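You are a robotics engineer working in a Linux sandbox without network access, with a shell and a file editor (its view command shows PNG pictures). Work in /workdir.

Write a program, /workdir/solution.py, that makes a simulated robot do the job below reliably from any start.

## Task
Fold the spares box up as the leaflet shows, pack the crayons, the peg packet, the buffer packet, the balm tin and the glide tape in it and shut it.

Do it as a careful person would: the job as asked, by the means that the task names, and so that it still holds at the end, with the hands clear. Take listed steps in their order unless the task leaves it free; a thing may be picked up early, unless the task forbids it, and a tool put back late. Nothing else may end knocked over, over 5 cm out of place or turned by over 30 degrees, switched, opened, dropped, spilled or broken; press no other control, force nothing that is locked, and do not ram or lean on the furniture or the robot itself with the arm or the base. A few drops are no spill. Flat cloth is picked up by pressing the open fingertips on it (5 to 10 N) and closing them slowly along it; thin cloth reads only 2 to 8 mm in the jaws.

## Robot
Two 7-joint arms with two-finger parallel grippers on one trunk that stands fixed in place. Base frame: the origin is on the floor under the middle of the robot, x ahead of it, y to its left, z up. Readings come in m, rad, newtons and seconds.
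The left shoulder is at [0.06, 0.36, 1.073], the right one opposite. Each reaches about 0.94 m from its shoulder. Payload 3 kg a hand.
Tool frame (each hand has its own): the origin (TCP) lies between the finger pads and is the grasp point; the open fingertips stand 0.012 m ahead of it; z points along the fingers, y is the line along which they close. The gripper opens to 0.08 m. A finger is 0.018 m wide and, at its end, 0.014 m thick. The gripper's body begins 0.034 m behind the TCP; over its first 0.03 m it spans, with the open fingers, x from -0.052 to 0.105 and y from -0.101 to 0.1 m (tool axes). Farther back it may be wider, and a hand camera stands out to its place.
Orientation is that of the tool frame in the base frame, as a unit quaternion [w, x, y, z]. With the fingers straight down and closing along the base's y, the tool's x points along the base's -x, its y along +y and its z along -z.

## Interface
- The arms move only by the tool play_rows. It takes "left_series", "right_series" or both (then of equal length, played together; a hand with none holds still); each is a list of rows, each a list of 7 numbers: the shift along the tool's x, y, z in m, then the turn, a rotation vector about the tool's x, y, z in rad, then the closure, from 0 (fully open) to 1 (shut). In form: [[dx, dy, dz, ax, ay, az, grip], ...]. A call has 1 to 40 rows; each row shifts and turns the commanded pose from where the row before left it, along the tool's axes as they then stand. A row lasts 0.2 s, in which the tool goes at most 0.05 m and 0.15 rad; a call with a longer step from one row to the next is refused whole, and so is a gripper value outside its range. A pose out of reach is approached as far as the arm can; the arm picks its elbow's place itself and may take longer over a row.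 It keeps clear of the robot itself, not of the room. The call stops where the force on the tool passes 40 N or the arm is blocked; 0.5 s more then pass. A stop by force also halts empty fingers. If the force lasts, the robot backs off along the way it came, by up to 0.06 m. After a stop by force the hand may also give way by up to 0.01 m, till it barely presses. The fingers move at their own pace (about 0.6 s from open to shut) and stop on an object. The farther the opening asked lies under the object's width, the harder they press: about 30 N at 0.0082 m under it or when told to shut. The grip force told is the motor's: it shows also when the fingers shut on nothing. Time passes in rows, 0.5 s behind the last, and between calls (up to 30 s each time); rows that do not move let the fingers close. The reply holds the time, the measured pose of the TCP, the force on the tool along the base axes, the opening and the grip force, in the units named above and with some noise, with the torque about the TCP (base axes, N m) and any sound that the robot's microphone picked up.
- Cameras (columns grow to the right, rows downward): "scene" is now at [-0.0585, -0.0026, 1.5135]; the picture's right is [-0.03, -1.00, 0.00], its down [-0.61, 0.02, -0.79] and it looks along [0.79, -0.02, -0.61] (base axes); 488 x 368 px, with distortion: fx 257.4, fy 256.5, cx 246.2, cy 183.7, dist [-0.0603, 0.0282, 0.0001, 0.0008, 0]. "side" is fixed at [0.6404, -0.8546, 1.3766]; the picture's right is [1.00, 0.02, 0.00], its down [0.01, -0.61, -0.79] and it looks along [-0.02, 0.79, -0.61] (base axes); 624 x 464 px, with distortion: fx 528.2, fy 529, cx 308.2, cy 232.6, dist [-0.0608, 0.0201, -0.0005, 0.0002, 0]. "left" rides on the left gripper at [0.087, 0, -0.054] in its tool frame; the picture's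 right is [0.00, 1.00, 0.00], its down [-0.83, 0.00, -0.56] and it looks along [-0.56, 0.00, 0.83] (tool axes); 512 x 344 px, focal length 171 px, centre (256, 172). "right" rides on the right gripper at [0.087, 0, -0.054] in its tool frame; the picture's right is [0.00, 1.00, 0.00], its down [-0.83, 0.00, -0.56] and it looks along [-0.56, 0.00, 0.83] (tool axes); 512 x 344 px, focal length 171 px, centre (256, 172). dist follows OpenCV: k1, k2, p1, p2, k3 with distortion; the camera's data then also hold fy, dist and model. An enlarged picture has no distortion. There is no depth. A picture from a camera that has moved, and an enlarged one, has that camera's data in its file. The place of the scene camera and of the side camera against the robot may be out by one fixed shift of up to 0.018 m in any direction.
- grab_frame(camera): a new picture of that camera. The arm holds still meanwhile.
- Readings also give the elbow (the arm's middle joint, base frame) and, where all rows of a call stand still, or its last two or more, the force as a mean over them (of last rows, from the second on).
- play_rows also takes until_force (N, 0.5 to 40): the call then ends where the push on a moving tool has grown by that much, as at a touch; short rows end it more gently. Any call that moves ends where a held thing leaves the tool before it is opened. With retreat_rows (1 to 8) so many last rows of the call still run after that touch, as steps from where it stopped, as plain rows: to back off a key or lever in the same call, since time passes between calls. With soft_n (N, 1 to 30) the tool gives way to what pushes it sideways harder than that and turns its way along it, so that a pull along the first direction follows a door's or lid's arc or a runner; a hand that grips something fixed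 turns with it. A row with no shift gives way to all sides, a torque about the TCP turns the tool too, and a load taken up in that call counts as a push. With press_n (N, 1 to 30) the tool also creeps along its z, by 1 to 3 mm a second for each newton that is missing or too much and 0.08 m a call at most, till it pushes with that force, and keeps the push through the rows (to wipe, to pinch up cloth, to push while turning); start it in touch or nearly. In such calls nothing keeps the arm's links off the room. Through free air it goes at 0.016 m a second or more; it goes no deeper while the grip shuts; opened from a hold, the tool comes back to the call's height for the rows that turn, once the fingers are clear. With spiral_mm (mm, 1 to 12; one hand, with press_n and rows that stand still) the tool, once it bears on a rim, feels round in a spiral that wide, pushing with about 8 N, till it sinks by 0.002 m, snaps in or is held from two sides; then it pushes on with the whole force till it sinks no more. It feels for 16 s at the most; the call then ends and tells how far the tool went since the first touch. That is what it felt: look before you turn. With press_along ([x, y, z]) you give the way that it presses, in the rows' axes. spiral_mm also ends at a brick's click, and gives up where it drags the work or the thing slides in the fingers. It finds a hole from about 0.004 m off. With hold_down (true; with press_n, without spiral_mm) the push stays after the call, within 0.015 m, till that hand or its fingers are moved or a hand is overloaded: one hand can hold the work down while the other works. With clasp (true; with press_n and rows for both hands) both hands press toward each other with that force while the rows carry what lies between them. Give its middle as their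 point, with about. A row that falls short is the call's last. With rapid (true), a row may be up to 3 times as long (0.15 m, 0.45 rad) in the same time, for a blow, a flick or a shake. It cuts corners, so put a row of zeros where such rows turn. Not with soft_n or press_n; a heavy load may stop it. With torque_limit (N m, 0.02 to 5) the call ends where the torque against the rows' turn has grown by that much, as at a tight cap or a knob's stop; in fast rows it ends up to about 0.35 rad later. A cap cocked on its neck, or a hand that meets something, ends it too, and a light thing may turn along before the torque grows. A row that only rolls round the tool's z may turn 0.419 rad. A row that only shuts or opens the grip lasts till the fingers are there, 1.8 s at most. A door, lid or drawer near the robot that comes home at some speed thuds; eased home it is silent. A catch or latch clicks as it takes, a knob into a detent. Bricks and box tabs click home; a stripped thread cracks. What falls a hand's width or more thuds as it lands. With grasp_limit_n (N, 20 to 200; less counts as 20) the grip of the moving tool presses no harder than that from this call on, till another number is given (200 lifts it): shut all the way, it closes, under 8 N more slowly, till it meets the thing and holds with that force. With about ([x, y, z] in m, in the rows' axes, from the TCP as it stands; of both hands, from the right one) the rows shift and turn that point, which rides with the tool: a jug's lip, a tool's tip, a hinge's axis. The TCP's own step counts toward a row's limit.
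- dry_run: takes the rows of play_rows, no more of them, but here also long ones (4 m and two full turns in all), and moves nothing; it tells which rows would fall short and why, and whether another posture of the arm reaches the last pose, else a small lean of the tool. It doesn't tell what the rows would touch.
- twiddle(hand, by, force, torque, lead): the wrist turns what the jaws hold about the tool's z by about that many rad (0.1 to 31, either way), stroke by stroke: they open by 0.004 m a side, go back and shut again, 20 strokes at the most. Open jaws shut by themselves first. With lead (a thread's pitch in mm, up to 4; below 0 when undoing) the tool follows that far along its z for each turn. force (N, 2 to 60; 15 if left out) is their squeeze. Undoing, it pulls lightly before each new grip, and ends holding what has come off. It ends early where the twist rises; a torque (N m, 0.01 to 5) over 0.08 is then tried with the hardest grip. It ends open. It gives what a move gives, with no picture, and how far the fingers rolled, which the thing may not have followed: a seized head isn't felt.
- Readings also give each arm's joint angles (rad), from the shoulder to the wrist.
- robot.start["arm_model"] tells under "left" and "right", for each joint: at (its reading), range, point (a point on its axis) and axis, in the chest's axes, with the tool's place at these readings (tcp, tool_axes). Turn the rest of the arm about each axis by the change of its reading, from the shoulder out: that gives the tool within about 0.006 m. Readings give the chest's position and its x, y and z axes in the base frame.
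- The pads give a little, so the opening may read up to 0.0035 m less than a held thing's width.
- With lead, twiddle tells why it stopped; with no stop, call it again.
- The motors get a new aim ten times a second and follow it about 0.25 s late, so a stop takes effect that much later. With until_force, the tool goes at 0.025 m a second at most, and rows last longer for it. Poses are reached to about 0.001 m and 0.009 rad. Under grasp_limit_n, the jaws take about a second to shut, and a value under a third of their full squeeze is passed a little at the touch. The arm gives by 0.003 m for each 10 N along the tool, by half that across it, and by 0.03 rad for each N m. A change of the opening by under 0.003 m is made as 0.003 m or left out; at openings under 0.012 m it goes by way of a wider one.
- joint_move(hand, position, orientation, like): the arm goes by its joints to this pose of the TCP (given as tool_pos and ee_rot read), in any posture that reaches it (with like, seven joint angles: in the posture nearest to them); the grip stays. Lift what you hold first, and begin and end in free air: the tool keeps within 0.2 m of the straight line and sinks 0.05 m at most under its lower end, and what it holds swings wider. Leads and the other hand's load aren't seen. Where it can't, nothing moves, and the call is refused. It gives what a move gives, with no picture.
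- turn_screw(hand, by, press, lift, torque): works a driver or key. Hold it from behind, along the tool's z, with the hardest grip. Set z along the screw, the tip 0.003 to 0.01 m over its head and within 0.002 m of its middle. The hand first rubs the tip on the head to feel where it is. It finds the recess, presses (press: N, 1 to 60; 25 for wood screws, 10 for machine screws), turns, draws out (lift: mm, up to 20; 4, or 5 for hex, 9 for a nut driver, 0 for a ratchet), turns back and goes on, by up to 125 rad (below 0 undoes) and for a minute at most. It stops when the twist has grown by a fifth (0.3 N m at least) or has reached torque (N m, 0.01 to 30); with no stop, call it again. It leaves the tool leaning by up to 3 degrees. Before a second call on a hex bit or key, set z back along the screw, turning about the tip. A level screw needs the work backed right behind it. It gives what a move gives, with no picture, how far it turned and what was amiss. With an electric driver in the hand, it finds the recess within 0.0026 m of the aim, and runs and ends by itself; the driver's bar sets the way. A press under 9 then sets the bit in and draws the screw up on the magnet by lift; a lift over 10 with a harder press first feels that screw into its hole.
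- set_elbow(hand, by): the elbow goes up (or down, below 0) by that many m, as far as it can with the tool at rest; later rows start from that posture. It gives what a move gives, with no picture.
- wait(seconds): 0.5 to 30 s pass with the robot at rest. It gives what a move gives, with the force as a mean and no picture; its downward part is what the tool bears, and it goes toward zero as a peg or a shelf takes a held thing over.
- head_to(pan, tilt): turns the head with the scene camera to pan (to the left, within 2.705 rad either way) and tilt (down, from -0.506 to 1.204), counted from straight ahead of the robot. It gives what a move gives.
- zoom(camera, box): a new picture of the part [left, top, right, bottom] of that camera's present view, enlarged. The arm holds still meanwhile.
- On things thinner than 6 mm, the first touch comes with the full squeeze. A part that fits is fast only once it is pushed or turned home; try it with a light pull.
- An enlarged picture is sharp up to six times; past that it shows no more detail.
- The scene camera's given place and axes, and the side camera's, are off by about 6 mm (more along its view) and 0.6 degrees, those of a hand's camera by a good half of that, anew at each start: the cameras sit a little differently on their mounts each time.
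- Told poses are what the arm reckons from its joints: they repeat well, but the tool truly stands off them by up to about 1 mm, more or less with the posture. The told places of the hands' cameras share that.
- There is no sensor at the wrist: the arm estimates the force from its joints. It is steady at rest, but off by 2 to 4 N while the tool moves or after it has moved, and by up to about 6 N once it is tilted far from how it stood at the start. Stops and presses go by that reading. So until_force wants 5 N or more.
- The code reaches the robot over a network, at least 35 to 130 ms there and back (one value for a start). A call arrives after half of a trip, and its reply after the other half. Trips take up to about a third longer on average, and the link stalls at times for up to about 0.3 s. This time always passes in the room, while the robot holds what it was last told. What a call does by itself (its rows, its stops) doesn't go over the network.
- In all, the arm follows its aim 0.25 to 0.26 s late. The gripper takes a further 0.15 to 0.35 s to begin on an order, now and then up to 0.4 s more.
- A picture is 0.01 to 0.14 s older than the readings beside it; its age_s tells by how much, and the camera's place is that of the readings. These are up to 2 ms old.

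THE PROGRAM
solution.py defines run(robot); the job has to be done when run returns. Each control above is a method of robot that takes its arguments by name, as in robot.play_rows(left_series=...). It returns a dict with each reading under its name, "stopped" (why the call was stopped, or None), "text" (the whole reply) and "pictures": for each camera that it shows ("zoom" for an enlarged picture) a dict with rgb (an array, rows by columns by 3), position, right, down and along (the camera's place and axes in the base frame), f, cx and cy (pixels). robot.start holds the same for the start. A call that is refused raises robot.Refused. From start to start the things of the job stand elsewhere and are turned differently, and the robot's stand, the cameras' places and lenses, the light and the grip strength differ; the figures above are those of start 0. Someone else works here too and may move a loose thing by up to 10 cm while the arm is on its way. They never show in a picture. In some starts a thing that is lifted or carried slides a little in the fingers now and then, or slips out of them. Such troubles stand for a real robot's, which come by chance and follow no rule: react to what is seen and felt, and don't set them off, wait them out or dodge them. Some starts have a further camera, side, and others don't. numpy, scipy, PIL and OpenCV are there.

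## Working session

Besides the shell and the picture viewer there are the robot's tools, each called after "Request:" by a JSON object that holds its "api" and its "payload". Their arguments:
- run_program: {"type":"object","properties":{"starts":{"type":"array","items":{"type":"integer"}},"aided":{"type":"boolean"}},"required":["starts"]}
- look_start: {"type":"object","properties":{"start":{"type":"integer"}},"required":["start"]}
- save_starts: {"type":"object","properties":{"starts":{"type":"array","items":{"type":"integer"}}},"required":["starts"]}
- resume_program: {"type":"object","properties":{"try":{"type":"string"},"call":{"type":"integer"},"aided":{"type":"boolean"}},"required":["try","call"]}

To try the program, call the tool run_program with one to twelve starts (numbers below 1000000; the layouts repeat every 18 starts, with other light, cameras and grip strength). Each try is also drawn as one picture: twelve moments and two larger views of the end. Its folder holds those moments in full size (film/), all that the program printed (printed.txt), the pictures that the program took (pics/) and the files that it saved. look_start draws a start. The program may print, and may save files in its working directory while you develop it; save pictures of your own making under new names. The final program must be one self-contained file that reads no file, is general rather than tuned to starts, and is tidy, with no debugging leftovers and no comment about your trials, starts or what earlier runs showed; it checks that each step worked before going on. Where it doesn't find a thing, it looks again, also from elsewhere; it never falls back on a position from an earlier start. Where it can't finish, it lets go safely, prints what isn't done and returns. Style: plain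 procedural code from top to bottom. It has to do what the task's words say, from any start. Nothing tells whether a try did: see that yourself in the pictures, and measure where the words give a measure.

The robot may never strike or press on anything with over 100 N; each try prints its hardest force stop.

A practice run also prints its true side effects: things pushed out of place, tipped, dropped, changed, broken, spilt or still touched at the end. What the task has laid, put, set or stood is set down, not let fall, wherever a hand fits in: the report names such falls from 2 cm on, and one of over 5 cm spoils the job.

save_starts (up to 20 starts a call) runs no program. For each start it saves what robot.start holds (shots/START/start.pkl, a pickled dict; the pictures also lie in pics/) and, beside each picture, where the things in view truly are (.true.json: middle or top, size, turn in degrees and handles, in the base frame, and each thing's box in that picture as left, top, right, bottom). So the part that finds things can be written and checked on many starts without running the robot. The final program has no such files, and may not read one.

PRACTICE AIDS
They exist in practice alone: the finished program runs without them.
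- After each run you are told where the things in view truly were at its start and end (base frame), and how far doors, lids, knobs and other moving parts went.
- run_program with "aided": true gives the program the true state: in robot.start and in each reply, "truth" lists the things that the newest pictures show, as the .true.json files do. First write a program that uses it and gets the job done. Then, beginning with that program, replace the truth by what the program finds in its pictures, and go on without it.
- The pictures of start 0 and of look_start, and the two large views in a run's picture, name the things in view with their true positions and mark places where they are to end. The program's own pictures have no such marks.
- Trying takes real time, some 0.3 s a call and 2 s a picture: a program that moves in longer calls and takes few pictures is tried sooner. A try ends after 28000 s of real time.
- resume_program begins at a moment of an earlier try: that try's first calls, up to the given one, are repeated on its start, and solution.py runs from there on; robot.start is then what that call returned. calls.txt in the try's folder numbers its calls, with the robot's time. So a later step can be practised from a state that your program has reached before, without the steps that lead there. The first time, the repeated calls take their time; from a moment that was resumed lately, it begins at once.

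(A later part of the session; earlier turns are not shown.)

```bash
cd /workdir && cat src/c_see.py
```

```text
# ---------------------------------------------------------------- seeing

def outline_marks():
    """Points along the rims of all panels: panel number, place, outward normal, and whether the rim is cut."""
    marks = []
    for number, (name, (_, corners)) in enumerate(PANELS.items()):
        corners = np.array(corners, float)
        creases = [np.array(c[:2], float) for n, (parent, c) in PANELS.items() if parent and name in (n, parent)]
        for a, b in zip(corners, np.roll(corners, -1, axis=0)):
            along, length = unit(b - a), np.linalg.norm(b - a)
            normal = along[::-1] * [1, -1]
            normal *= np.sign(normal @ (a - corners.mean(axis=0)))
            cut = not any(np.abs((crease - a) @ normal).max() < 0.5 for crease in creases)
            marks += [(number, *a + d * along, 0, *normal, 0, cut) for d in np.arange(4, length - 3, 4)]
    marks = np.array(marks)
    return marks[:, 0].astype(int), marks[:, 1:4], marks[:, 4:7], marks[:, 7] > 0


MARK_PANEL, MARK_PLACE, MARK_NORMAL, MARK_CUT = outline_marks()


def panel_frames(state):
    """For each panel the turn and shift that take it from the flat blank to where it stands."""
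    frames = {}
    for name, (parent, corners) in PANELS.items():
        if parent is None:
            frames[name] = rotation([0, 0, state['yaw']]), np.array([state['x'], state['y'], state['table'] + 1.5])
            continue
        a, b, c = np.c_[corners[:3], np.zeros(3)]
        fold = rotation(unit(b - a) * np.sign(np.cross(b - a, c - a)[2]) * state[name])
        turn, shift = frames[parent]
        frames[name] = turn @ fold, shift + turn @ (a - fold @ a)
    return np.array([f[0] for f in frames.values()]), np.array([f[1] for f in frames.values()])


def picture(hand):
    """A picture of the hand's camera, with a measure of teal that is naught on wood, grey and black."""
    view = dict(arm['robot'].grab_frame(camera=hand)['pictures'][hand], hand=hand)
    return analysed(view)


def analysed(view):
    view['smooth'] = cv2.GaussianBlur(np.asarray(view['rgb'], np.float32), (0, 0), 0.7)
    red, green, blue = cv2.split(view['smooth'])
    view['teal'] = 3 * green - 2 * red - blue
    view['purity'] = np.where((blue > red) & (blue > 0.7 * green), view['teal'] / (green + 8), 0)
    return view


def camera(view, state):
    axes = np.array([view['right'], view['down'], view['along']])
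    error = np.array([state[k] for k in MOUNT[view['hand']]])
    return 1000 * np.array(view['position']) + error[:3] @ axes, rotation(error[3:]) @ axes


def project(view, state, points):
    eye, axes = camera(view, state)
    local = (points - eye) @ axes.T
    return local[..., :2] / np.maximum(local[..., 2:], 1) * view['f'] + [view['cx'], view['cy']]


def sample(image, pixels, outside=np.nan):
    return map_coordinates(image, [pixels[..., 1], pixels[..., 0]], order=1, cval=outside)


def rim_points(view, state, frames):
    """Where the teal ends at each mark, the way out of the panel as the camera sees it, and the rim's seen width."""
    turns, shifts = frames[0][MARK_PANEL], frames[1][MARK_PANEL]
    points = np.einsum('nij,nj->ni', turns, MARK_PLACE) + shifts
    normal, face = np.einsum('nij,nj->ni', turns, MARK_NORMAL), turns[:, :, 2]
    toward = unit(camera(view, state)[0] - points)
    facing, edge_on = (toward * face).sum(1, keepdims=True), (toward * normal).sum(1, keepdims=True)
    out = unit(normal * np.abs(facing) - face * np.sign(facing) * edge_on)
    points += 1.5 * np.where(MARK_CUT[:, None], face * np.sign(facing), out)
    return points, out, np.abs(facing[:, 0]), 3 * edge_on[:, 0]


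def covered(eye, points, frames):
    """For each point and each panel: how far the panel lies before it on the line of sight (NaN if off that line)."""
    ahead = []
    for turn, shift, (_, corners) in zip(*frames, PANELS.values()):
        begin, ray = (eye - shift) @ turn, (points - eye) @ turn
        part = -begin[2] / np.where(np.abs(ray[:, 2]) < 1e-6, 1e-6, ray[:, 2])
        offset = (begin + part[:, None] * ray)[:, None, :2] - corners
        edges = np.roll(corners, -1, axis=0) - corners
        sides = edges[:, 0] * offset[..., 1] - edges[:, 1] * offset[..., 0]
        inside = ((sides > 0).all(axis=1) | (sides < 0).all(axis=1)) & (part > 0)
        ahead.append(np.where(inside, (1 - part) * np.linalg.norm(ray, axis=1), np.nan))
    return np.array(ahead).T


def visible_rims(view, state):
    """The marks at which this camera should see teal end: their numbers, pixels and outward directions."""
    frames, eye = panel_frames(state), camera(view, state)[0]
    points, out, facing, rim = rim_points(view, state, frames)
    hidden = (covered(eye, points - 2 * out, frames) > 2.5).any(axis=1)
    backed = np.isfinite(covered(eye, points - 4 * out, frames)).any(axis=1)
    clear = np.isnan(covered(eye, points + 4 * out, frames)).all(axis=1)
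    pixels = project(view, state, points)
    along = np.cross(out, unit(eye - points))
    way = unit(project(view, state, points + along) - pixels)[:, ::-1] * [1, -1]
    way *= np.sign(((project(view, state, points + out) - pixels) * way).sum(axis=1))[:, None]
    framed = ((pixels > 6) & (pixels < np.array(view['teal'].shape[::-1]) - 7)).all(axis=1)
    numbers = np.flatnonzero(framed & ~hidden & backed & (clear | MARK_CUT & (rim > 2)))
    return numbers, pixels[numbers], way[numbers]


def find_rims(view, state, reach):
    """The visible marks, whether teal ends within `reach` pixels of each, where it does, and the outward way."""
    numbers, pixels, way = visible_rims(view, state)
    steps = np.arange(-reach - 2, reach + 2.1, 0.5)
    line = pixels[:, None] + steps[:, None] * way[:, None]
    teal, purity = sample(view['teal'], line), sample(view['purity'], line)
    drop = np.nan_to_num(teal[:, 2:-6] - teal[:, 6:-2])
    inner, outer = np.fmax(purity[:, :-8], purity[:, 2:-6]), np.fmin(purity[:, 8:], purity[:, 6:-2])
    merit = drop * ((inner > 0.5) & (outer < 0.72 * inner) & (drop > 8)) / (1 + (steps[4:-4] / reach) ** 2)
    rows, best = np.arange(len(numbers)), merit.argmax(axis=1)
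    middle = np.clip(best, 1, drop.shape[1] - 2)
    before, peak, after = (drop[rows, middle + k] for k in (-1, 0, 1))
    offset = steps[4 + middle] + np.clip(0.25 * (after - before) / np.maximum(2 * peak - before - after, 0.1), -1, 1)
    return numbers, merit[rows, best] > 0, pixels + offset[:, None] * way, way


def fit(views, spread, reaches=(8, 5, 3, 2)):
    """Refine the values of `world` that are named in `spread` (name: how far it may be out) on the card's rims."""
    names = list(spread)
    guess, sigma = np.array([world[k] for k in names]), np.array(list(spread.values()))

    def misfit(values):
        state = {**world, **dict(zip(names, values))}
        frames = panel_frames(state)
        return np.concatenate([(values - guess) / sigma] + [
            ((project(view, state, rim_points(view, state, frames)[0][numbers]) - pixels) * way).sum(axis=1)[found]
            for view, (numbers, found, pixels, way) in zip(views, rims)])

    for reach in reaches:
        rims = [find_rims(view, world, reach) for view in views]
        best = least_squares(misfit, [world[k] for k in names], loss='cauchy', f_scale=reach / 4, max_nfev=15)
        world.update(zip(names, best.x))


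def support(views, state, names=tuple(PANELS)):
    """How many of these panels' marks are seen where they should be, and how many should be seen."""
    wanted = [list(PANELS).index(name) for name in names]
    rims = [find_rims(view, state, 1.5) for view in views]
    found = np.concatenate([found[np.isin(MARK_PANEL[numbers], wanted)] for numbers, found, _, _ in rims])
    return found.sum(), max(len(found), 1)


def search_box(views, span, turn):
    """Try places up to `span` mm and `turn` degrees from the one believed, and take the best."""
    steps = np.arange(-span, span + 1, 7)
    grid = np.array([(x, y, 0) for x in steps for y in steps])
    centre, best = np.array([world['x'], world['y'], 0]), (-np.inf,)
    for yaw in world['yaw'] + np.arange(-turn, turn + 1, 4):
        state, score = {**world, 'yaw': yaw}, 0
        for view in views:
            numbers = visible_rims(view, state)[0][::4]
            points, out = (v[numbers] for v in rim_points(view, state, panel_frames(state))[:2])
            teal = (view['purity'] > 0.5).astype(np.float32)
            for offset in (-7, 7):
                pixels = project(view, state, points + offset * out + grid[:, None])
                score = score - np.sign(offset) * sample(teal, pixels, 0.5).sum(axis=1) / max(len(numbers), 1)
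        best = max(best, (score.max(), *(centre + grid[score.argmax()])[:2], yaw))
    world.update(x=best[1], y=best[2], yaw=best[3])


def viewpoints(raised=0):
    """A picture from each hand, from over the two ends of the box."""
    for hand, y in (('right', -140), ('left', 240)):
        rise(hand)
    for hand, y in (('right', -140), ('left', 240)):
        hover(hand, [min(world['x'], 620) + 50, world['y'] + y, world['table'] + 220 + raised, -12, 0, 0, 0])
        grip(hand, 80)
    return [picture(hand) for hand in HANDS]


def survey(*moved):
    """Find the box again, and the angles of the named creases, which may be anywhere."""
    for raised in (0, 50):
        views = viewpoints(raised)
        if locate(views, moved):
            return views
    raise Failed('the box is not seen as it should be')


def locate(views, moved):
    for span in (0, 126):
        if span:
            search_box(views, span, 32)
        place = {'x': 20, 'y': 20, 'yaw': 10}
        fit(views, place, (8, 5, 3))
        for name in moved:
            carried = [name] + [n for n, (parent, _) in PANELS.items() if parent == name]
            angles = np.arange(-9, 130, 3.0)
            seen = np.array([support(views, {**world, name: a}, carried) for a in angles])
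            world[name] = angles[np.argmax(seen[:, 0] - 0.4 * seen[:, 1] - np.abs(angles - world[name]) / 15)]
        fit(views, {**place, **{name: 3 for name in list(PANELS)[1:]}}, (3, 2, 2))
        found, expected = support(views, world)
        if found > 0.55 * expected:
            return True
    return False


def calibrate():
    """Find the flat blank, and from several views of it the errors of the two camera mounts."""
    views = viewpoints(30)
    search_box(views, 210, 44)
    fit(views, {'x': 20, 'y': 20, 'yaw': 10})
    middle, table = world['y'] + 75, world['table']
    for hand, other in (HANDS, HANDS[::-1]):
        park(other)
        s = SIDE[hand]
        for q in ([660, middle, table + 170, -15, 0, 0], [640, middle + 40 * s, table + 230, 0, 15 * s, -90 * s],
                  [640, middle, table + 200, 15, 0, -170 * s], [670, middle + 130 * s, table + 130, -8, 0, 0]):
            hover(hand, [*q, 80], table + 120)
            views.append(picture(hand))
    mounts = {key: 3 if k < 3 else 0.3 for hand in HANDS for k, key in enumerate(MOUNT[hand])}
    fit(views, {'x': 20, 'y': 20, 'yaw': 10, **mounts}, (10, 6, 3, 2, 2))
    if any(found < 0.55 * expected for found, expected in (support([view], world) for view in views)):
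        raise Failed('the views of the blank do not agree')


def find_edge(views):
    """The table's near edge: its x abreast of the box, and its turn."""
    xs, ys = np.arange(400, 720.0), world['y'] + np.arange(-330, 480, 6.0)
    ground = np.stack([*np.meshgrid(xs, ys), np.full((len(ys), len(xs)), world['table'])], axis=-1)
    points = []
    for view in views:
        red, _, blue = (sample(c, project(view, world, ground)) for c in cv2.split(view['smooth']))
        wood = np.nan_to_num(red - blue)
        step = cv2.filter2D(wood, -1, np.r_[-np.ones(8), 0, np.ones(8)][None] / 8)
        best = step.argmax(axis=1)
        rows = np.arange(len(ys))
        good = (step[rows, best] > 20) & (np.abs(red - blue)[rows, np.maximum(best - 8, 0)] < 25)
        points += list(zip(xs[best[good]], ys[good] - world['y']))
    if len(points) < 40:
        raise Failed("the table's edge is not seen")
    x, y = np.array(points).T
    line = least_squares(lambda p: p[0] + p[1] * y / 100 - x, [np.median(x), 0], loss='cauchy').x
    world.update({'edge': line[0], 'edge y': world['y'], 'edge turn': -np.degrees(np.arctan(line[1] / 100))})


def prism(name, x, y, yaw, foot, size):
    turns = np.arange(0, 360, 10)
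    ring = np.c_[cos(turns), sin(turns)] if THINGS[name][1] else np.array([(1, 1), (1, -1), (-1, -1), (-1, 1)])
    ring = ring * size[:2] / 2 @ rotation([0, 0, yaw])[:2, :2].T + [x, y]
    return np.vstack([np.c_[ring, np.full(len(ring), z)] for z in (foot, foot + size[2])])


def find_thing(view, name, foot):
    """The x, y and yaw of a thing whose foot is at this height, from its coloured outline; None if it isn't seen."""
    size, _, (first, last), least, _ = THINGS[name]
    size = np.array(size)
    hue, saturation, value = cv2.split(cv2.cvtColor(view['smooth'] / 255, cv2.COLOR_RGB2HSV))
    mask = ((hue - first) % 360 < last - first) & (saturation > least) & (value > 0.1)
    count, blobs = cv2.connectedComponents(cv2.dilate(mask.astype(np.uint8), np.ones((5, 5), np.uint8)))
    eye, axes = camera(view, world)
    ways = np.array([cos(np.arange(0, 360, 10)), sin(np.arange(0, 360, 10))])
    found = []
    for k in range(1, count):
        pixels = np.argwhere(mask & (blobs == k))[:, ::-1]
        ray = np.r_[(pixels.mean(axis=0) - [view['cx'], view['cy']]) / view['f'], 1] @ axes
        depth = (foot + size[2] - eye[2]) / min(ray[2], -1e-3)
        spot = eye + depth * ray
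        if len(pixels) < 25 or depth > 700 or not 450 < spot[0] < 1050:
            continue
        extent = (pixels @ ways).max(axis=0)

        def misfit(p):
            model = (project(view, world, prism(name, *p[:3], foot, size)) @ ways).max(axis=0)
            return np.r_[(model + p[3] - extent) * depth / view['f'], p[3]]

        best = min((least_squares(misfit, [*spot[:2], yaw, 0], loss='soft_l1', max_nfev=25) for yaw in (0, 60, 120)),
                   key=lambda result: result.cost)
        found.append((np.sqrt(np.mean(best.fun ** 2)), *best.x[:3]))
    return np.array(min(found)[1:]) if found and min(found)[0] < 3.5 else None
```

```bash
cd /workdir && cat src/d_fold.py src/e_pack.py
```

```text
# ---------------------------------------------------------------- folding

def work(what, action, moved, done):
    """Do a step and look at it, up to three times, till it is done."""
    for _ in range(3):
        try:
            action()
        except Failed as why:
            print(f'Broke off while {what}: {why}')
            back_off()
        survey(*moved)
        if done():
            return
    raise Failed(f'{what} did not work')


def overhang():
    """How far the middle of the box's floor is inside the table's edge."""
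    return world['x'] - world['edge'] + (world['y'] - world['edge y']) * np.tan(np.radians(world['edge turn']))


def free_lane(views):
    """The y for the box at which both ends of the blank are clear of the things on the table."""
    low, high = -200, -20
    for name, (size, *_) in THINGS.items():
        for spot in filter(lambda s: s is not None, (find_thing(view, name, world['table']) for view in views)):
            outline = prism(name, *spot, 0, np.array(size))
            if outline[:, 0].min() < world['x'] + 110 and spot[1] < world['y']:
                low = max(low, outline[:, 1].max() + 196)
            elif outline[:, 0].min() < world['x'] + 90:
                high = min(high, outline[:, 1].min() - 345)
    return np.clip(-120, low + 20, high - 20) if high - low > 40 else (low + high) / 2


def drag(y, inside):
    """Draw the blank with both hands till the panels of its near side stand over the table's edge."""
    def both(height):
        return {'left': [lowest_at([0, 220, height], (0, -10), -90)], 'right': [lowest_at([0, -40, height], (0, 10), 90)]}

    for hand in HANDS:
        hover(hand, both(130)[hand][0])
    play(both(60))
    play(both(12))
    play(both(-2), step=4)
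    world['y'], world['yaw'] = y, world['edge turn']
    world['x'] -= overhang() - inside
    play(both(-2), step=8)
    play(both(6), step=4)
    play(both(80))


def start_far_creases():
    """Hold the far panels down and tip the rest of the blank up, so that they stand off the table afterwards."""
    def under(angle, radius=244, height=0):
        return at([96 - radius * cos(angle), -20, radius * sin(angle) + height], (28, 14), 0, 0, (-9, 0, -6))

    park('right')
    hold('left', (118, 131), (0, 0), -180, 80, push=26)
    hover('right', under(0, 280, 130))
    go('right', under(0, 280, 60), under(0, 280, -10), under(0, 244, -10), step=25)
    go('right', *map(under, np.linspace(0, 54, 12)), step=10)
    wait(5)
    go('right', *map(under, np.linspace(54, 24, 5)), step=10)
    go('left', shifted(arm['left'], z=16), step=4)
    rise('left')
    go('right', *map(under, np.linspace(24, 0, 5)), under(0, 244, -10), step=8)
    go('right', under(0, 280, -10), under(0, 280, 100))
    world['far side'] = world['far wing'] = 24


def fold_far(name, hand, crease, width, top, lean, yaw):
    """Take a raised far panel by its rim with the side of the fingers, and bend it over."""
    def pose(angle):
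        if angle >= 80:
            return bearing(crease, (1, 0), angle, width - 11, lean, yaw)
        rim = crease + width * np.array([cos(angle), 0, sin(angle)]) + 1.5 * np.array([sin(angle), 0, -cos(angle)])
        return at(rim - [0.04 * (80 - angle), 0, 0], lean, yaw, 0, (-9, 0, 12 - min(14, rim[2] - 6)))

    first = np.clip(world[name] - 10, 14, 60)
    outside = shifted(pose(first), x=12)
    hover(hand, outside)
    go(hand, shifted(outside, z=60), shifted(outside, z=10), step=40)
    go(hand, outside, *map(pose, [first, *(a for a in range(20, 80, 10) if a > first)]), step=4)
    go(hand, *map(pose, [90, 100, *np.linspace(110, top, 5)]), step=5)
    crease_for(hand, [sin(top), 0, -cos(top)])
    go(hand, *map(pose, [*np.linspace(top, 85, 5), 70]), step=8)
    go(hand, shifted(arm[hand], x=8))
    rise(hand)
    world[name] = 0.59 * top


def fold_near(name, hand, crease, width, top, lean, holder):
    """Bend a panel that stands over the table's edge up from below."""
    def pose(angle):
        return bearing(crease, (-1, 0), angle, width - 11, lean, 0)

    outside = shifted(pose(-25), x=-40)
    hover(hand, outside)
    go(hand, outside, step=40)
    hold(*holder)
    go(hand, pose(-25), *map(pose, np.linspace(-10, top, 13)), step=6)
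    crease_for(hand, [-sin(top), 0, -cos(top)])
    go(hand, *map(pose, np.linspace(top, 60, 6)), step=8)
    rise(holder[0])
    go(holder[0], shifted(arm[holder[0]], y=90 * SIDE[holder[0]], z=50))
    go(hand, shifted(arm[hand], x=-20))
    rise(hand)
    world[name] = 0.59 * top


def fold_far_side():
    park('right')
    hold('left', (-15, 35), (15, 0), 0, 70)
    fold_far('far side', 'right', np.array([96, -30, 1.5]), 51.5, 152, (-8, 15), 180)


def fold_near_side():
    park('right')
    fold_near('near side', 'left', np.array([-96, 30, 1.5]), 51.5, 152, (48, -10), ('right', (25, -30), (8, 0), 180, 70))


def fold_far_wing():
    park('left')
    hold('right', (-15, 208), (15, 0), 0, 70)
    fold_far('far wing', 'left', np.array([92, 255, 1.5]), 42, 157, (-8, -15), -180)


def fold_near_wing():
    hover('left', at([20, 330, 200], (0, 0), -180))
    fold_near('near wing', 'right', np.array([-92, 216, 1.5]), 42, 157, (46, 12), ('left', (24, 262), (4, -10), -180, 50))


def fold_ear(hand, end, wall):
    """Pinch an ear from above and turn it about its crease."""
    s, e, name = 1 if end == 'far' else -1, 1 if wall == 'back' else -1, f'{end} {wall} ear'
    side = max(world[f'{end} side'], 88)
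    upward, inward = np.array([s * cos(side), 0, sin(side)]), np.array([-s * sin(side), 0, cos(side)])
    flip = -180 if name == 'near back ear' else 0

    def pose(angle, opening=0):
        point = [s * 96.3, e * 83, 1.5] + 36 * upward + 44 * (np.array([0, e * cos(angle), 0]) + inward * sin(angle))
        return at(point, (s * (side - 90), 0), s * e * (angle - 90) + flip, opening, (0, 0, 0))

    first = max(world[name], -5)
    hover(hand, pose(first))
    go(hand, shifted(pose(first, 44), z=70), step=40)
    go(hand, pose(first, 44), step=12)
    grip(hand, 0, grasp_limit_n=20)
    if measured(hand)[6] < 0.5:
        raise Failed('the ear is not in the jaws')
    go(hand, *map(pose, np.linspace(first, 150, 22)[1:]), step=8)
    wait(8)
    go(hand, *map(pose, np.linspace(150, 88, 9)[1:]), step=8)
    grip(hand, 24)
    rise(hand)
    world[name] = 87


def fold_ears(wall):
    hand, holder = ('right', 'left') if wall == 'front' else ('left', 'right')
    park(hand)
    hold(holder, (8, 200 if wall == 'front' else -165), (0, -15 * SIDE[holder]), -90 * SIDE[holder])
    for end in ('far', 'near') if wall == 'front' else ('near', 'far'):
        if world[f'{end} {wall} ear'] < 78:
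            fold_ear(hand, end, wall)


def start_front_wall():
    """Lift the front panels by the corner that stands over the table's edge."""
    def pose(angle):
        return bearing(np.array([-84, -86.5, 1.5]), (0, -1), angle, 98, (20, 40), 90)

    park('right')
    hold('left', (-5, 35), (0, 0), 0, 60)
    outside = shifted(pose(-7), x=-25, y=-12)
    hover('right', outside)
    go('right', shifted(outside, z=60), outside, step=30)
    go('right', pose(-7), step=6)
    go('right', *map(pose, np.linspace(5, 90, 9)), step=8)
    wait(4)
    go('right', *map(pose, np.linspace(80, 30, 5)), step=12)
    go('right', shifted(arm['right'], y=-25))
    world['front wall'] = 46


def roll_front_wall():
    """Stand the front wall up, roll the inner wall over the ears, and press its tabs into their slots."""
    def pushing(angle, height, radius):
        point = [0, -86.5 - radius * cos(angle) - 1.5 * sin(angle), height + radius * sin(angle) - 1.5 * cos(angle)]
        return at(point, (0, 12), 0, 34, (0, 31, 12))

    def astride(height, lean=0, opening=34):
        return at([0, -88.5, height], (0, lean), 0, opening, (0, -opening / 2, 12))

    park('right')
    hold('left', (0, 85), (0, -10), -90, 80, push=19, top=49)
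    outside = shifted(pushing(35, 1.5, 92), y=-20)
    hover('right', outside)
    go('right', shifted(outside, z=60), outside, step=30)
    go('right', *[pushing(a, 1.5, 92) for a in (40, 55, 70, 85)], step=8)
    go('right', *[pushing(a, 53, 42) for a in (100, 110, 125, 135, 145, 155, 165, 175)], step=6)
    go('right', astride(42, 10), astride(30, 5), astride(18), step=3)
    for opening in (28, 22, 16, 12, 8, 4):
        go('right', *[astride(18, 0, opening)] * 3, until_force=40)
    go('right', astride(4, 0, 4), step=2, until_force=25)
    go('right', shifted(arm['right'], z=6), step=3)
    go('right', *[shifted(arm['right'], opening=30)] * 3)
    clicks = 0
    for height in np.arange(8, -7, -2):
        go('right', at([0, -83, height], opening=30), step=3)
        clicks += arm['reply']['text'].count('click')
        if clicks > 1 or force('right')[2] > 32:
            break
    rise('right')
    world.update({'front wall': 89.5, 'wall top': 81, 'inner wall': 98, 'clicks': clicks})


def fold_flap():
    """Crease the flap to less than square: its spring against the inner wall is what keeps the lid shut."""
    crease, top = np.array([-overhang() - 16, 300.5, 1.5]), 136

    def pose(angle):
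        if angle >= 68:
            return bearing(crease, (0, 1), angle, 33, (0, -17), -90)
        rim = crease + 44 * np.array([0, cos(angle), sin(angle)]) + 1.5 * np.array([0, sin(angle), -cos(angle)])
        return at(rim - [0, 0.04 * (80 - angle), 0], (0, -17), -90, 0, (-9, 0, -1))

    park('left')
    hold('right', (8, 182), (0, 10), 90)
    outside = shifted(pose(0), y=15, z=-3)
    hover('left', outside)
    go('left', shifted(outside, z=20))
    go('left', outside, shifted(pose(0), z=-3), *map(pose, (0, 10, 20, 30)), step=4)
    go('left', *map(pose, [40, 50, 60, 80, 90, 100, *np.linspace(110, top, 4)]), step=5)
    crease_for('left', [0, sin(top), -cos(top)])
    go('left', *map(pose, np.linspace(top, 70, 6)), step=8)
    go('left', shifted(arm['left'], y=10))
    world['flap'] = 0.59 * top


def fold_box():
    views = survey()
    find_edge(views)
    y = free_lane(views)
    work('drawing the blank to the edge', lambda: drag(y, 34), [],
         lambda: abs(overhang() - 37) < 8 and abs(world['yaw'] - world['edge turn']) < 4)
    work('starting the far creases', start_far_creases, ['far side', 'far wing'],
         lambda: min(world['far side'], world['far wing']) > 16)
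    work('folding the far side', fold_far_side, ['far side'], lambda: world['far side'] > 78)
    work('folding the near side', fold_near_side, ['near side'], lambda: world['near side'] > 78)
    for wall in ('front', 'back'):
        ears = [f'near {wall} ear', f'far {wall} ear']
        work(f'folding the {wall} ears', lambda: fold_ears(wall), ears, lambda: min(world[ear] for ear in ears) >= 78)
    work('lifting the front wall', start_front_wall, ['front wall'], lambda: world['front wall'] > 30)
    work('rolling the front wall in', roll_front_wall, [], lambda: world['clicks'] > 1)
    work('folding the far wing', fold_far_wing, ['far wing'], lambda: world['far wing'] > 84)
    work('folding the near wing', fold_near_wing, ['near wing'], lambda: world['near wing'] > 84)
    work('folding the flap', fold_flap, ['flap'], lambda: world['flap'] > 60)


# ---------------------------------------------------------------- packing

def look_for(name):
    """Where a thing lies on the table."""
    for x, z in ((690, 980), (600, 1030), (740, 950)):
        for hand in HANDS if THINGS[name][4][1] > 0 else HANDS[::-1]:
            hover(hand, [x, world['y'] + (400 if hand == 'left' else -250), z, -10, 0, 0, 80])
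            grip(hand, 80)
            spot = find_thing(picture(hand), name, world['table'])
            if spot is not None:
                return spot
    raise Failed(f'the {name} is not seen')


def pack(name):
    size, round_, _, _, (X, Y, yaw, offset) = THINGS[name]
    spot = look_for(name)
    hand, other = HANDS if spot[1] > world['y'] + 75 else HANDS[::-1]
    park(other)

    def taking(height):
        turn = yaw if round_ else yaw + (spot[2] - yaw + 90) % 180 - 90
        return np.array([spot[0] + offset * cos(turn), spot[1] + offset * sin(turn), world['table'] + height + 12,
                         0, 0, turn, min(size[1] + 20, 80)])

    hover(hand, taking(140))
    for _ in range(4):
        go(hand, taking(85))
        before, spot = spot, find_thing(picture(hand), name, world['table'])
        if spot is None:
            raise Failed(f'the {name} is not where it was')
        if np.linalg.norm((spot - before)[:2]) < 10:
            break
    go(hand, taking(32))
    go(hand, taking(7.5), step=5, until_force=10)
    grip(hand, 0, grasp_limit_n=20)
    if abs(measured(hand)[6] - size[1] + 1) > 4:
        raise Failed(f'the {name} is not in the jaws')
    slot = at([X + offset * cos(yaw), Y + offset * sin(yaw), 11], yaw=yaw)
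    go(hand, shifted(arm[hand], z=68), step=15)
    go(hand, shifted(slot, z=64), step=25)
    go(hand, shifted(slot, z=25), step=10)
    go(hand, slot, step=4, until_force=8)
    grip(hand, size[1] + 5)
    wait(0.5)
    go(hand, shifted(arm[hand], z=60), step=10)
    rise(hand)


def pack_box():
    for name in THINGS:
        pack(name)
    survey()


# ---------------------------------------------------------------- shutting

def on_lid(back, lid, radius, lean, X=0, roll=0):
    """Shut fingers on the lid, `radius` from its crease; back wall and lid stand at these angles from flat."""
    along, normal = np.array([0, cos(lid), sin(lid)]), np.array([0, sin(lid), -cos(lid)])
    point = np.array([X, 86.5 + 51 * cos(back), 1.5 + 51 * sin(back)]) + radius * along
    tilt = 180 - lid + lean
    corner = 9 * abs(sin(tilt)) * normal + 9 * np.sign(tilt) * (1 - abs(cos(tilt))) * along
    return at(point + 1.5 * normal + corner, (roll, lean), -90)


def shut_lid():
    """Swing the lid over with the left hand; the right one holds the box, then tucks the flap in."""
    def guide(Y, height):
        return at([0, Y, height], (0, 40), 90, 60, (-9, 0, 12))

    def lifting(angle):
        return bearing(np.array([-overhang() - 24, 86.5, 1.5]), (0, 1), angle, 203, (16, -40), -90)

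    hover('right', guide(-86, 150))
    go('right', guide(-86, 75))
    go('right', guide(-86, 52), step=3)
    outside = shifted(lifting(0), y=35, z=-10)
    hover('left', outside)
    go('left', shifted(outside, z=50), outside, step=30)
    go('left', shifted(lifting(0), z=-10), step=6)
    go('left', *map(lifting, np.linspace(0, 40, 6)), step=10)
    go('left', on_lid(50, 55, 145, -45, -50, 8), on_lid(65, 70, 140, -50, -25), on_lid(80, 88, 135, -50),
       on_lid(90, 105, 125, -48), on_lid(90, 120, 110, -45), on_lid(90, 135, 92, -37), on_lid(90, 150, 76, -28), step=8)
    go('right', guide(-92, 64), guide(-104, 75), step=5)
    go('left', on_lid(90, 156, 72, -24), on_lid(90, 162, 70, -22), step=4)
    go('right', guide(-88, 75), guide(-72, 74), step=3)
    play({'left': [on_lid(90, 168, 70, -22)], 'right': [guide(-74, 70)]}, step=2)
    go('right', guide(-100, 75), guide(-130, 150), step=20)
    go('left', *[on_lid(90, a, 70, -22) for a in (174, 180, 186)], step=3)
    wait(8)
    go('left', shifted(arm['left'], z=15), step=3)
    rise('left')
    world.update({'back wall': 88, 'lid': 91, 'flap': 89})


def push_back(inside=125):
    """Push the shut box back onto the table."""
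    park('left')
    start = at([-122, 0, 22], opening=80)
    hover('right', start)
    go('right', shifted(start, z=60), start, step=20)
    finish = at([inside - overhang() - 107, 0, 22], opening=80)
    go('right', finish, step=6)
    go('right', shifted(finish, x=-15))
    world['x'] += inside - overhang()


def shut_box():
    work('shutting the lid', shut_lid, ['lid'], lambda: world['back wall'] + world['lid'] > 172)
    work('pushing the box back', push_back, [], lambda: overhang() > 105)


def run(robot):
    arm.update(robot=robot, reply=robot.start, left=np.zeros(7), right=np.zeros(7))
    arm.update({hand: measured(hand) for hand in HANDS})
    world.update({key: 0 for key in [*PANELS, *MOUNT['left'], *MOUNT['right']]}, x=680, y=-100, yaw=0, table=740)
    try:
        calibrate()
        fold_box()
        pack_box()
        shut_box()
    except (Failed, robot.Refused) as why:
        back_off()
        print(f'Not done: {why}')
```

```bash
cd /workdir && cat src/dev.py; ls; ls runs 2>/dev/null | tail -5
```

```text
# ================= dev =================
import pickle, time, traceback
np.set_printoptions(precision=1,suppress=True,linewidth=220)
LOG=open('log.txt','w'); D={'n':0,'T':{},'k':0}
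def log(*a): print(*a,file=LOG,flush=True)
print_=print
def print(*a,**k):
    if 'file' in k: print_(*a,**k)
    else: print_(*a); log('PRINT',*a)
TN={'left side':'near side','right side':'far side','left front ear':'near front ear','right front ear':'far front ear','left back ear':'near back ear','right back ear':'far back ear','lid flap':'flap','left lid wing':'near wing','right lid wing':'far wing'}
SH={'near side':'sN','far side':'sF','near front ear':'eNf','far front ear':'eFf','near back ear':'eNb','far back ear':'eFb','front wall':'h1','wall top':'h2','inner wall':'h3','back wall':'h4','lid':'h5','flap':'fl','near wing':'wN','far wing':'wF'}
def true_state():
    T=D['T']
    if 'spares box' not in T: return None
    b=T['spares box'][1]; st=dict(world,x=b['centre'][0]*1000,y=b['centre'][1]*1000,yaw=b['yaw']); piv=[]
    for k,(n,t) in T.items():
        m=k.replace('spares box ',''); m=TN.get(m,m)
        if m in SH:
            st[m]=t['now']
            if n>=D['n']-2: piv.append((m,np.array(t['pivot'][:2])*1000))
    def res(p):
        F=panel_frames(dict(st,x=p[0],y=p[1],yaw=p[2])); r=[p[:2]-np.array(b['centre'][:2])*1000,[(p[2]-b['yaw'])*.7]]
        for m,q in piv:
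            i=list(PANELS).index(m); c=np.r_[np.mean(PANELS[m][1][:2],0),0]
            if 'wing' in m: c[1]=219.3
            if 'ear' in m: c[0]=np.sign(c[0])*122.9
            r.append((F[0][i]@c+F[1][i])[:2]-q)
        return np.concatenate(r)
    st['x'],st['y'],st['yaw']=least_squares(res,[st['x'],st['y'],st['yaw']],loss='soft_l1').x
    return st
class Spy:
    def __init__(s,r): s.r=r; s.start=r.start; s.Refused=r.Refused
    def __getattr__(s,n):
        def f(**k):
            try: r=getattr(s.r,n)(**k)
            except s.Refused as e: D['n']+=1; log(f"#{D['n']} REFUSED {n} {e}",k if n=='joint_move' else ''); raise
            D['n']+=1
            for t in r.get('truth',[]): D['T'][t['name']]=(D['n'],t)
            if n in('play_rows','joint_move','wait'):
                extra=[l[:200] for l in r['text'].split('\n') if l and not l.startswith(('left_','right_','time_s','chest','head pan','left joints','right joints','stops so far'))]
                F={h[0]:np.round(r[h+'_ft_force']) for h in HANDS}; hs=[h for h in HANDS if h+'_series' in k or k.get('hand')==h]
                fr=[x.name for x in traceback.extract_stack() if x.name not in('f','play','go','<lambda>','work','run','<module>','fold_box','_run_code','_run_module_as_main','dev_run')][-2:]
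                A=' '.join(f"{SH[m]}{t['now']:.0f}" for t in r.get('truth',[]) for m in [TN.get(t['name'][11:],t['name'][11:])] if m in SH and abs(t['now']-D.get(m,0))>2)
                for t in r.get('truth',[]):
                    m=TN.get(t['name'][11:],t['name'][11:])
                    if m in SH and abs(t['now']-D.get(m,0))>2: D[m]=t['now']
                log(f"{'!' if extra or r['stopped'] else '.'}#{D['n']}",'>'.join(fr),*[f"{h[0].upper()} z{r[h+'_tool_pos'][2]*1000-752:.1f} w{r[h+'_width']*1000:.1f} q{np.round(np.degrees(r[h+'_joint angles'])).astype(int)}" for h in hs],'F',F['l'],F['r'],A,*extra)
            return r
        return f
_locate=locate
def locate(views,moved):
    before=dict(world); t0=time.process_time(); ok=_locate(views,moved); st=true_state(); D['k']+=1
    pickle.dump(dict(views=[{k:v for k,v in w.items() if k not in('smooth','teal','purity')} for w in views],before=before,moved=moved,true=st,things={k:v[1] for k,v in D['T'].items() if k in THINGS}),open(f"view{D['k']:02d}_{D['n']}.pkl",'wb'))
    f,e=support(views,world)
    s=f"SEE #{D['n']} {ok} {f}/{e} {time.process_time()-t0:.0f}s "+str(np.array([world[k] for k in('x','y','yaw')]))
    if st:
        s+=' err'+str(np.array([world[k]-st[k] for k in('x','y','yaw')]))+' '+' '.join(f"{SH[m]}={st[m]:.0f}"+(f"({world[m]-st[m]:+.0f})" if abs(world[m]-st[m])>2.5 else '') for m in SH if abs(st[m])>2.5 or abs(world[m])>2.5)
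        if USE_TRUTH: world.update(st); ok=True
    else: s+=' '+' '.join(f"{SH[m]}={world[m]:.0f}" for m in SH if abs(world[m])>2.5)
    log(s+(f" in={overhang():.0f}" if 'edge' in world else '')); return ok
_find_thing=find_thing
def find_thing(view,name,*a,**k):
    p=_find_thing(view,name,*a,**k); t=D['T'].get(name); D['k']+=1
    if 'dump' in D: pickle.dump(dict(view={k:v for k,v in view.items() if k not in('smooth','teal','purity')},name=name,world=dict(world),true=t and t[1]),open(f"thing{D['k']:02d}_{D['n']}.pkl",'wb'))
    if t:
        q=np.array([*np.array(t[1]['centre'][:2])*1000,t[1]['yaw']])
        if 'dump' in D: log('THING',name,q,None if p is None else np.r_[p[:2]-q[:2],(p[2]-q[2]+90)%180-90])
        if USE_TRUTH and t[0]>=D['n']-1: return q
    elif 'dump' in D: log('THING',name,p)
    return p
_work=work
def work(what,*a):
    log(f"STEP {what} #{D['n']} STATE",repr(({k:round(float(v),3) for k,v in world.items()},{h:arm[h].round(2).tolist() for h in HANDS}))); _work(what,*a)
_pack=pack
def pack(name):
    D['dump']=1; log(f"STEP pack {name} #{D['n']} STATE",repr(({k:round(float(v),3) for k,v in world.items()},{h:arm[h].round(2).tolist() for h in HANDS}))); return _pack(name)
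_run=run
def run(robot):
    _run(Spy(robot)); log('END',{k:(np.array(v[1]['centre'])*1000,v[1]['tilt']) for k,v in D['T'].items() if k in THINGS})
B
L
M
col.py
kin.py
lib0.py
lib1.py
lib2.py
mont.py
ops.py
pics
runs
shots
solution.py
src
start0
vis.py
w
053_start11
053_start12
053_start2
054_start4
055_start4
```

```bash
cd /workdir && cat runs/055_start4/log.txt | sed -e 's/ STATE.*//' | cut -c1-200 | sed -n 14,75p
```

```text
.#22 calibrate>hover R z187.7 w80.1 q[  21   25   10  108  -21   36 -124] F [ 1.  1. -0.] [-1. -1.  1.] 
.#24 calibrate>hover R z118.2 w80.1 q[19 35 -1 98  4 55 16] F [ 2.  1. -1.] [-2.  1.  2.] 
.#26 viewpoints>rise R z148.0 w80.1 q[19 32 -1 98  4 58 16] F [ 1.  1. -1.] [-2.  1.  1.] 
.#27 viewpoints>hover R z207.7 w80.1 q[11 26  0 98  3 68  9] F [ 0.  0. -0.] [-1.  1.  1.] 
.#28 viewpoints>grip R z208.0 w80.1 q[11 26  0 98  2 69 10] F [ 0.  1. -0.] [-1.  0.  2.] 
.#29 viewpoints>hover L z208.0 w80.1 q[17 30  2 91  3 71 17] F [ 0.  1. -0.] [-1.  2.  1.] 
.#30 viewpoints>grip L z207.9 w80.1 q[17 30  2 91  3 71 17] F [-0.  1. -0.] [-1.  1.  1.] 
SEE #32 True 652/687 1s [714.7 -97.7   2. ] err[-0.3  0.7  0. ] 
STEP drawing the blank to the edge #32
.#33 drag>hover L z147.9 w80.1 q[ 18  34   1  97  12  46 -78] F [0. 1. 1.] [-1.  1.  1.] 
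.#34 drag>hover R z148.5 w80.1 q[ 14  35   4  95  10  48 -83] F [-0.  0.  1.] [-2. -0.  1.] 
.#35 drag L z61.2 w0.0 q[ 17  43   2  96  13  38 -80] R z61.0 w0.0 q[ 13  44   4  94  10  40 -83] F [ 1.  1. -0.] [0. 0. 1.] 
.#36 drag L z14.1 w0.0 q[ 16  48   3  94  13  35 -80] R z14.7 w0.0 q[ 14  49   3  92  12  37 -85] F [ 0.  1. -0.] [ 1. -0.  2.] 
.#37 drag L z4.2 w0.0 q[ 16  50   3  94  13  34 -80] R z4.6 w0.0 q[ 14  50   3  92  12  36 -85] F [-2.  1.  7.] [-6. -1. 11.] 
.#38 drag L z4.1 w0.0 q[ 20  35   7 125  17  16 -80] R z4.6 w0.0 q[ 12  32   9 129  16  15 -86] F [5. 2. 9.] [4. 0. 9.] 
.#39 drag L z7.3 w0.0 q[ 20  34   7 126  17  17 -80] R z8.0 w0.0 q[ 12  32   9 130  16  16 -86] F [-0.  0.  0.] [-1. -0.  1.] 
.#40 drag L z81.7 w0.0 q[ 20  23   6 129  15  25 -77] R z81.5 w0.0 q[ 13  20   8 133  16  24 -84] F [ 1.  1. -1.] [-1.  1.  1.] 
.#41 viewpoints>rise R z148.5 w0.0 q[ 13  12   7 133  14  33 -82] F [ 1.  0. -1.] [-1.  2.  0.] 
.#42 viewpoints>rise L z148.5 w0.0 q[ 20  14   6 129  14  33 -75] F [ 1.  0. -1.] [-1.  0.  1.] 
.#43 viewpoints>hover R z208.0 w0.0 q[ 10  15   0 114   2  63   8] F [ 1.  1. -0.] [-0.  1. -1.] 
.#44 viewpoints>grip R z208.1 w80.1 q[ 10  15   0 114   2  63   8] F [ 1.  1. -0.] [-1.  1. -0.] 
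.#45 viewpoints>hover L z208.1 w0.0 q[ 24  21  -2 105   6  65  19] F [-0.  1. -2.] [-2.  3.  1.] 
.#46 viewpoints>grip L z208.1 w80.1 q[ 24  21  -2 105   6  65  19] F [ 0.  1. -1.] [-2.  2.  1.] 
SEE #48 True 621/621 1s [ 571.1 -118.8    1.3] err[-0.2  0.8 -0.1] eNf=0(+3) in=51
.#49 drag>hover L z148.3 w80.1 q[ 30  16  -5 126  18  34 -78] F [1. 1. 0.] [-2.  1.  2.] 
.#50 drag>hover R z147.6 w80.1 q[ 28  14  -8 129  20  36 -87] F [ 1.  0. -0.] [-2.  1.  1.] 
.#51 drag L z62.2 w0.0 q[ 28  27  -1 125  23  25 -82] R z61.7 w0.0 q[ 25  25  -4 128  26  25 -94] F [0. 1. 2.] [-0.  0.  2.] 
.#52 drag L z13.8 w0.0 q[ 26  34   1 123  24  20 -84] R z13.7 w0.0 q[ 23  32  -1 126  29  20 -96] F [1. 1. 1.] [-1.  1.  3.] 
.#53 drag L z4.0 w0.0 q[ 26  35   2 123  24  19 -85] R z4.5 w0.0 q[ 22  34   0 125  29  19 -97] F [-3.  2. 10.] [-5. -3. 14.] 
.#54 drag L z4.2 w0.0 q[ 26  34   2 124  26  18 -87] R z4.6 w0.0 q[ 22  32   1 128  30  18 -96] F [ 5. -1.  7.] [4. 0. 9.] 
.#55 drag L z7.2 w0.0 q[ 26  34   2 125  26  19 -87] R z7.6 w0.0 q[ 22  32   1 129  30  18 -96] F [ 0.  0. -1.] [-1. -1.  0.] 
.#56 drag L z82.0 w0.0 q[ 28  23  -1 128  21  26 -82] R z81.2 w0.0 q[ 27  21  -5 132  26  26 -91] F [ 2.  1. -2.] [ 0.  2. -0.] 
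.#57 viewpoints>rise R z148.4 w0.0 q[ 28  12  -7 133  20  34 -85] F [ 1.  1. -2.] [-1.  2. -1.] 
.#58 viewpoints>rise L z148.1 w0.0 q[ 29  15  -3 128  17  34 -78] F [-0.  0. -0.] [-2.  2.  0.] 
.#59 viewpoints>hover R z208.0 w0.0 q[ 10  15   0 114   2  63   9] F [1. 1. 0.] [-2.  1.  2.] 
.#60 viewpoints>grip R z208.0 w79.8 q[ 10  15   0 114   2  63   9] F [1. 1. 0.] [-2.  1.  2.] 
.#61 viewpoints>hover L z207.9 w0.0 q[ 24  21  -2 105   6  65  20] F [-1.  0. -0.] [-2.  1.  1.] 
.#62 viewpoints>grip L z208.0 w79.5 q[ 24  21  -2 105   6  65  20] F [-1.  1. -0.] [-2.  1.  1.] 
SEE #64 True 503/503 1s [ 556.7 -119.3    0.1] err[-0.3  1.1 -0. ]  in=36
STEP starting the far creases #64
.#65 park>hover R z248.1 w79.8 q[-38 -24  30 152  16  50 -21] F [-1.  1.  0.] [0. 0. 2.] 
.#66 hold>hover L z148.3 w79.5 q[  29   38    1   88   -1   53 -150] F [ 0.  1. -2.] [-1.  0.  1.] 
.#67 start_far_creases>hold L z15.7 w79.5 q[  28   52    2   86   -2   42 -149] F [-0.  0.  1.] [ 0. -0.  1.] 
.#68 start_far_creases>hold L z6.2 w79.5 q[  28   53    2   85   -2   42 -149] F [0. 0. 0.] [ 0. -0.  1.] 
.#69 start_far_creases>hold L z2.7 w79.5 q[  28   53    2   85   -3   41 -149] F [-2.  1. 13.] [-0. -0.  1.] 
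.#70 start_far_creases>hold L z2.6 w79.5 q[  28   53    2   85   -3   41 -149] F [-2.  2. 18.] [-0. -0.  1.] 
.#71 start_far_creases>hold L z2.6 w79.5 q[  28   53    2   85   -3   41 -148] F [-2.  0. 24.] [ 0. -0.  1.] 
.#72 start_far_creases>hover R z147.9 w79.8 q[ 57  -5  -8 174  33 -22  14] F [-2.  1. 24.] [ 0. -1. -1.] 
!#73 start_far_creases R z115.0 w47.7 q[ 163  -12 -115  171   39  -33    6] F [-2.  1. 24.] [-1. -1.  1.]  right hand out of reach, approached as far as the arm can: row 2 (row 2: joint 1, 6 at its en
PRINT Broke off while starting the far creases: a pose is out of reach
.#74 back_off>grip R z115.3 w61.8 q[ 163  -12 -115  171   39  -33    6] F [-2.  1. 24.] [-0. -0.  0.] 
.#75 back_off R z158.1 w61.8 q[115 -17 -58 172  68 -30 -18] F [ 1. -0. 23.] [ 1. -1. -2.] 
.#76 back_off>grip L z2.6 w79.5 q[  28   53    2   86   -3   41 -148] F [ 1.  0. 23.] [ 1. -1. -2.] 
.#77 back_off L z38.8 w79.5 q[  27   48    3   88   -3   43 -148] F [1. 0. 0.] [ 2. -1. -2.] 
.#78 back_off>rise L z163.9 w79.5 q[  27   37    3   89   -2   55 -149] F [ 1.  0. -0.] [ 0.  0. -1.] 
.#79 viewpoints>hover R z208.0 w61.8 q[  9  15   1 114   2  63   9] F [0. 0. 0.] [-3.  2.  1.] 
.#80 viewpoints>grip R z208.0 w79.8 q[  9  15   0 114   2  63   9] F [0. 1. 0.] [-3.  2.  1.] 
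.#81 viewpoints>hover L z208.1 w79.5 q[ 23  21   0 105   5  65  20] F [-1.  0. -1.] [-3.  0.  2.] 
.#82 viewpoints>grip L z208.0 w79.5 q[ 23  21   0 105   5  65  20] F [-1. -0. -0.] [-3.  1.  2.] 
SEE #84 True 474/474 2s [ 554.6 -118.1    0.1] err[-0.1  1.2 -0.1]  in=34
.#85 park>hover R z248.4 w79.8 q[-38 -24  29 152  15  50 -21] F [-1.  1. -1.] [-1. -1.  0.] 
.#86 hold>hover L z148.1 w79.5 q[  27   38    3   89   -2   54 -149] F [ 1.  0. -0.] [-1.  1.  1.] 
```

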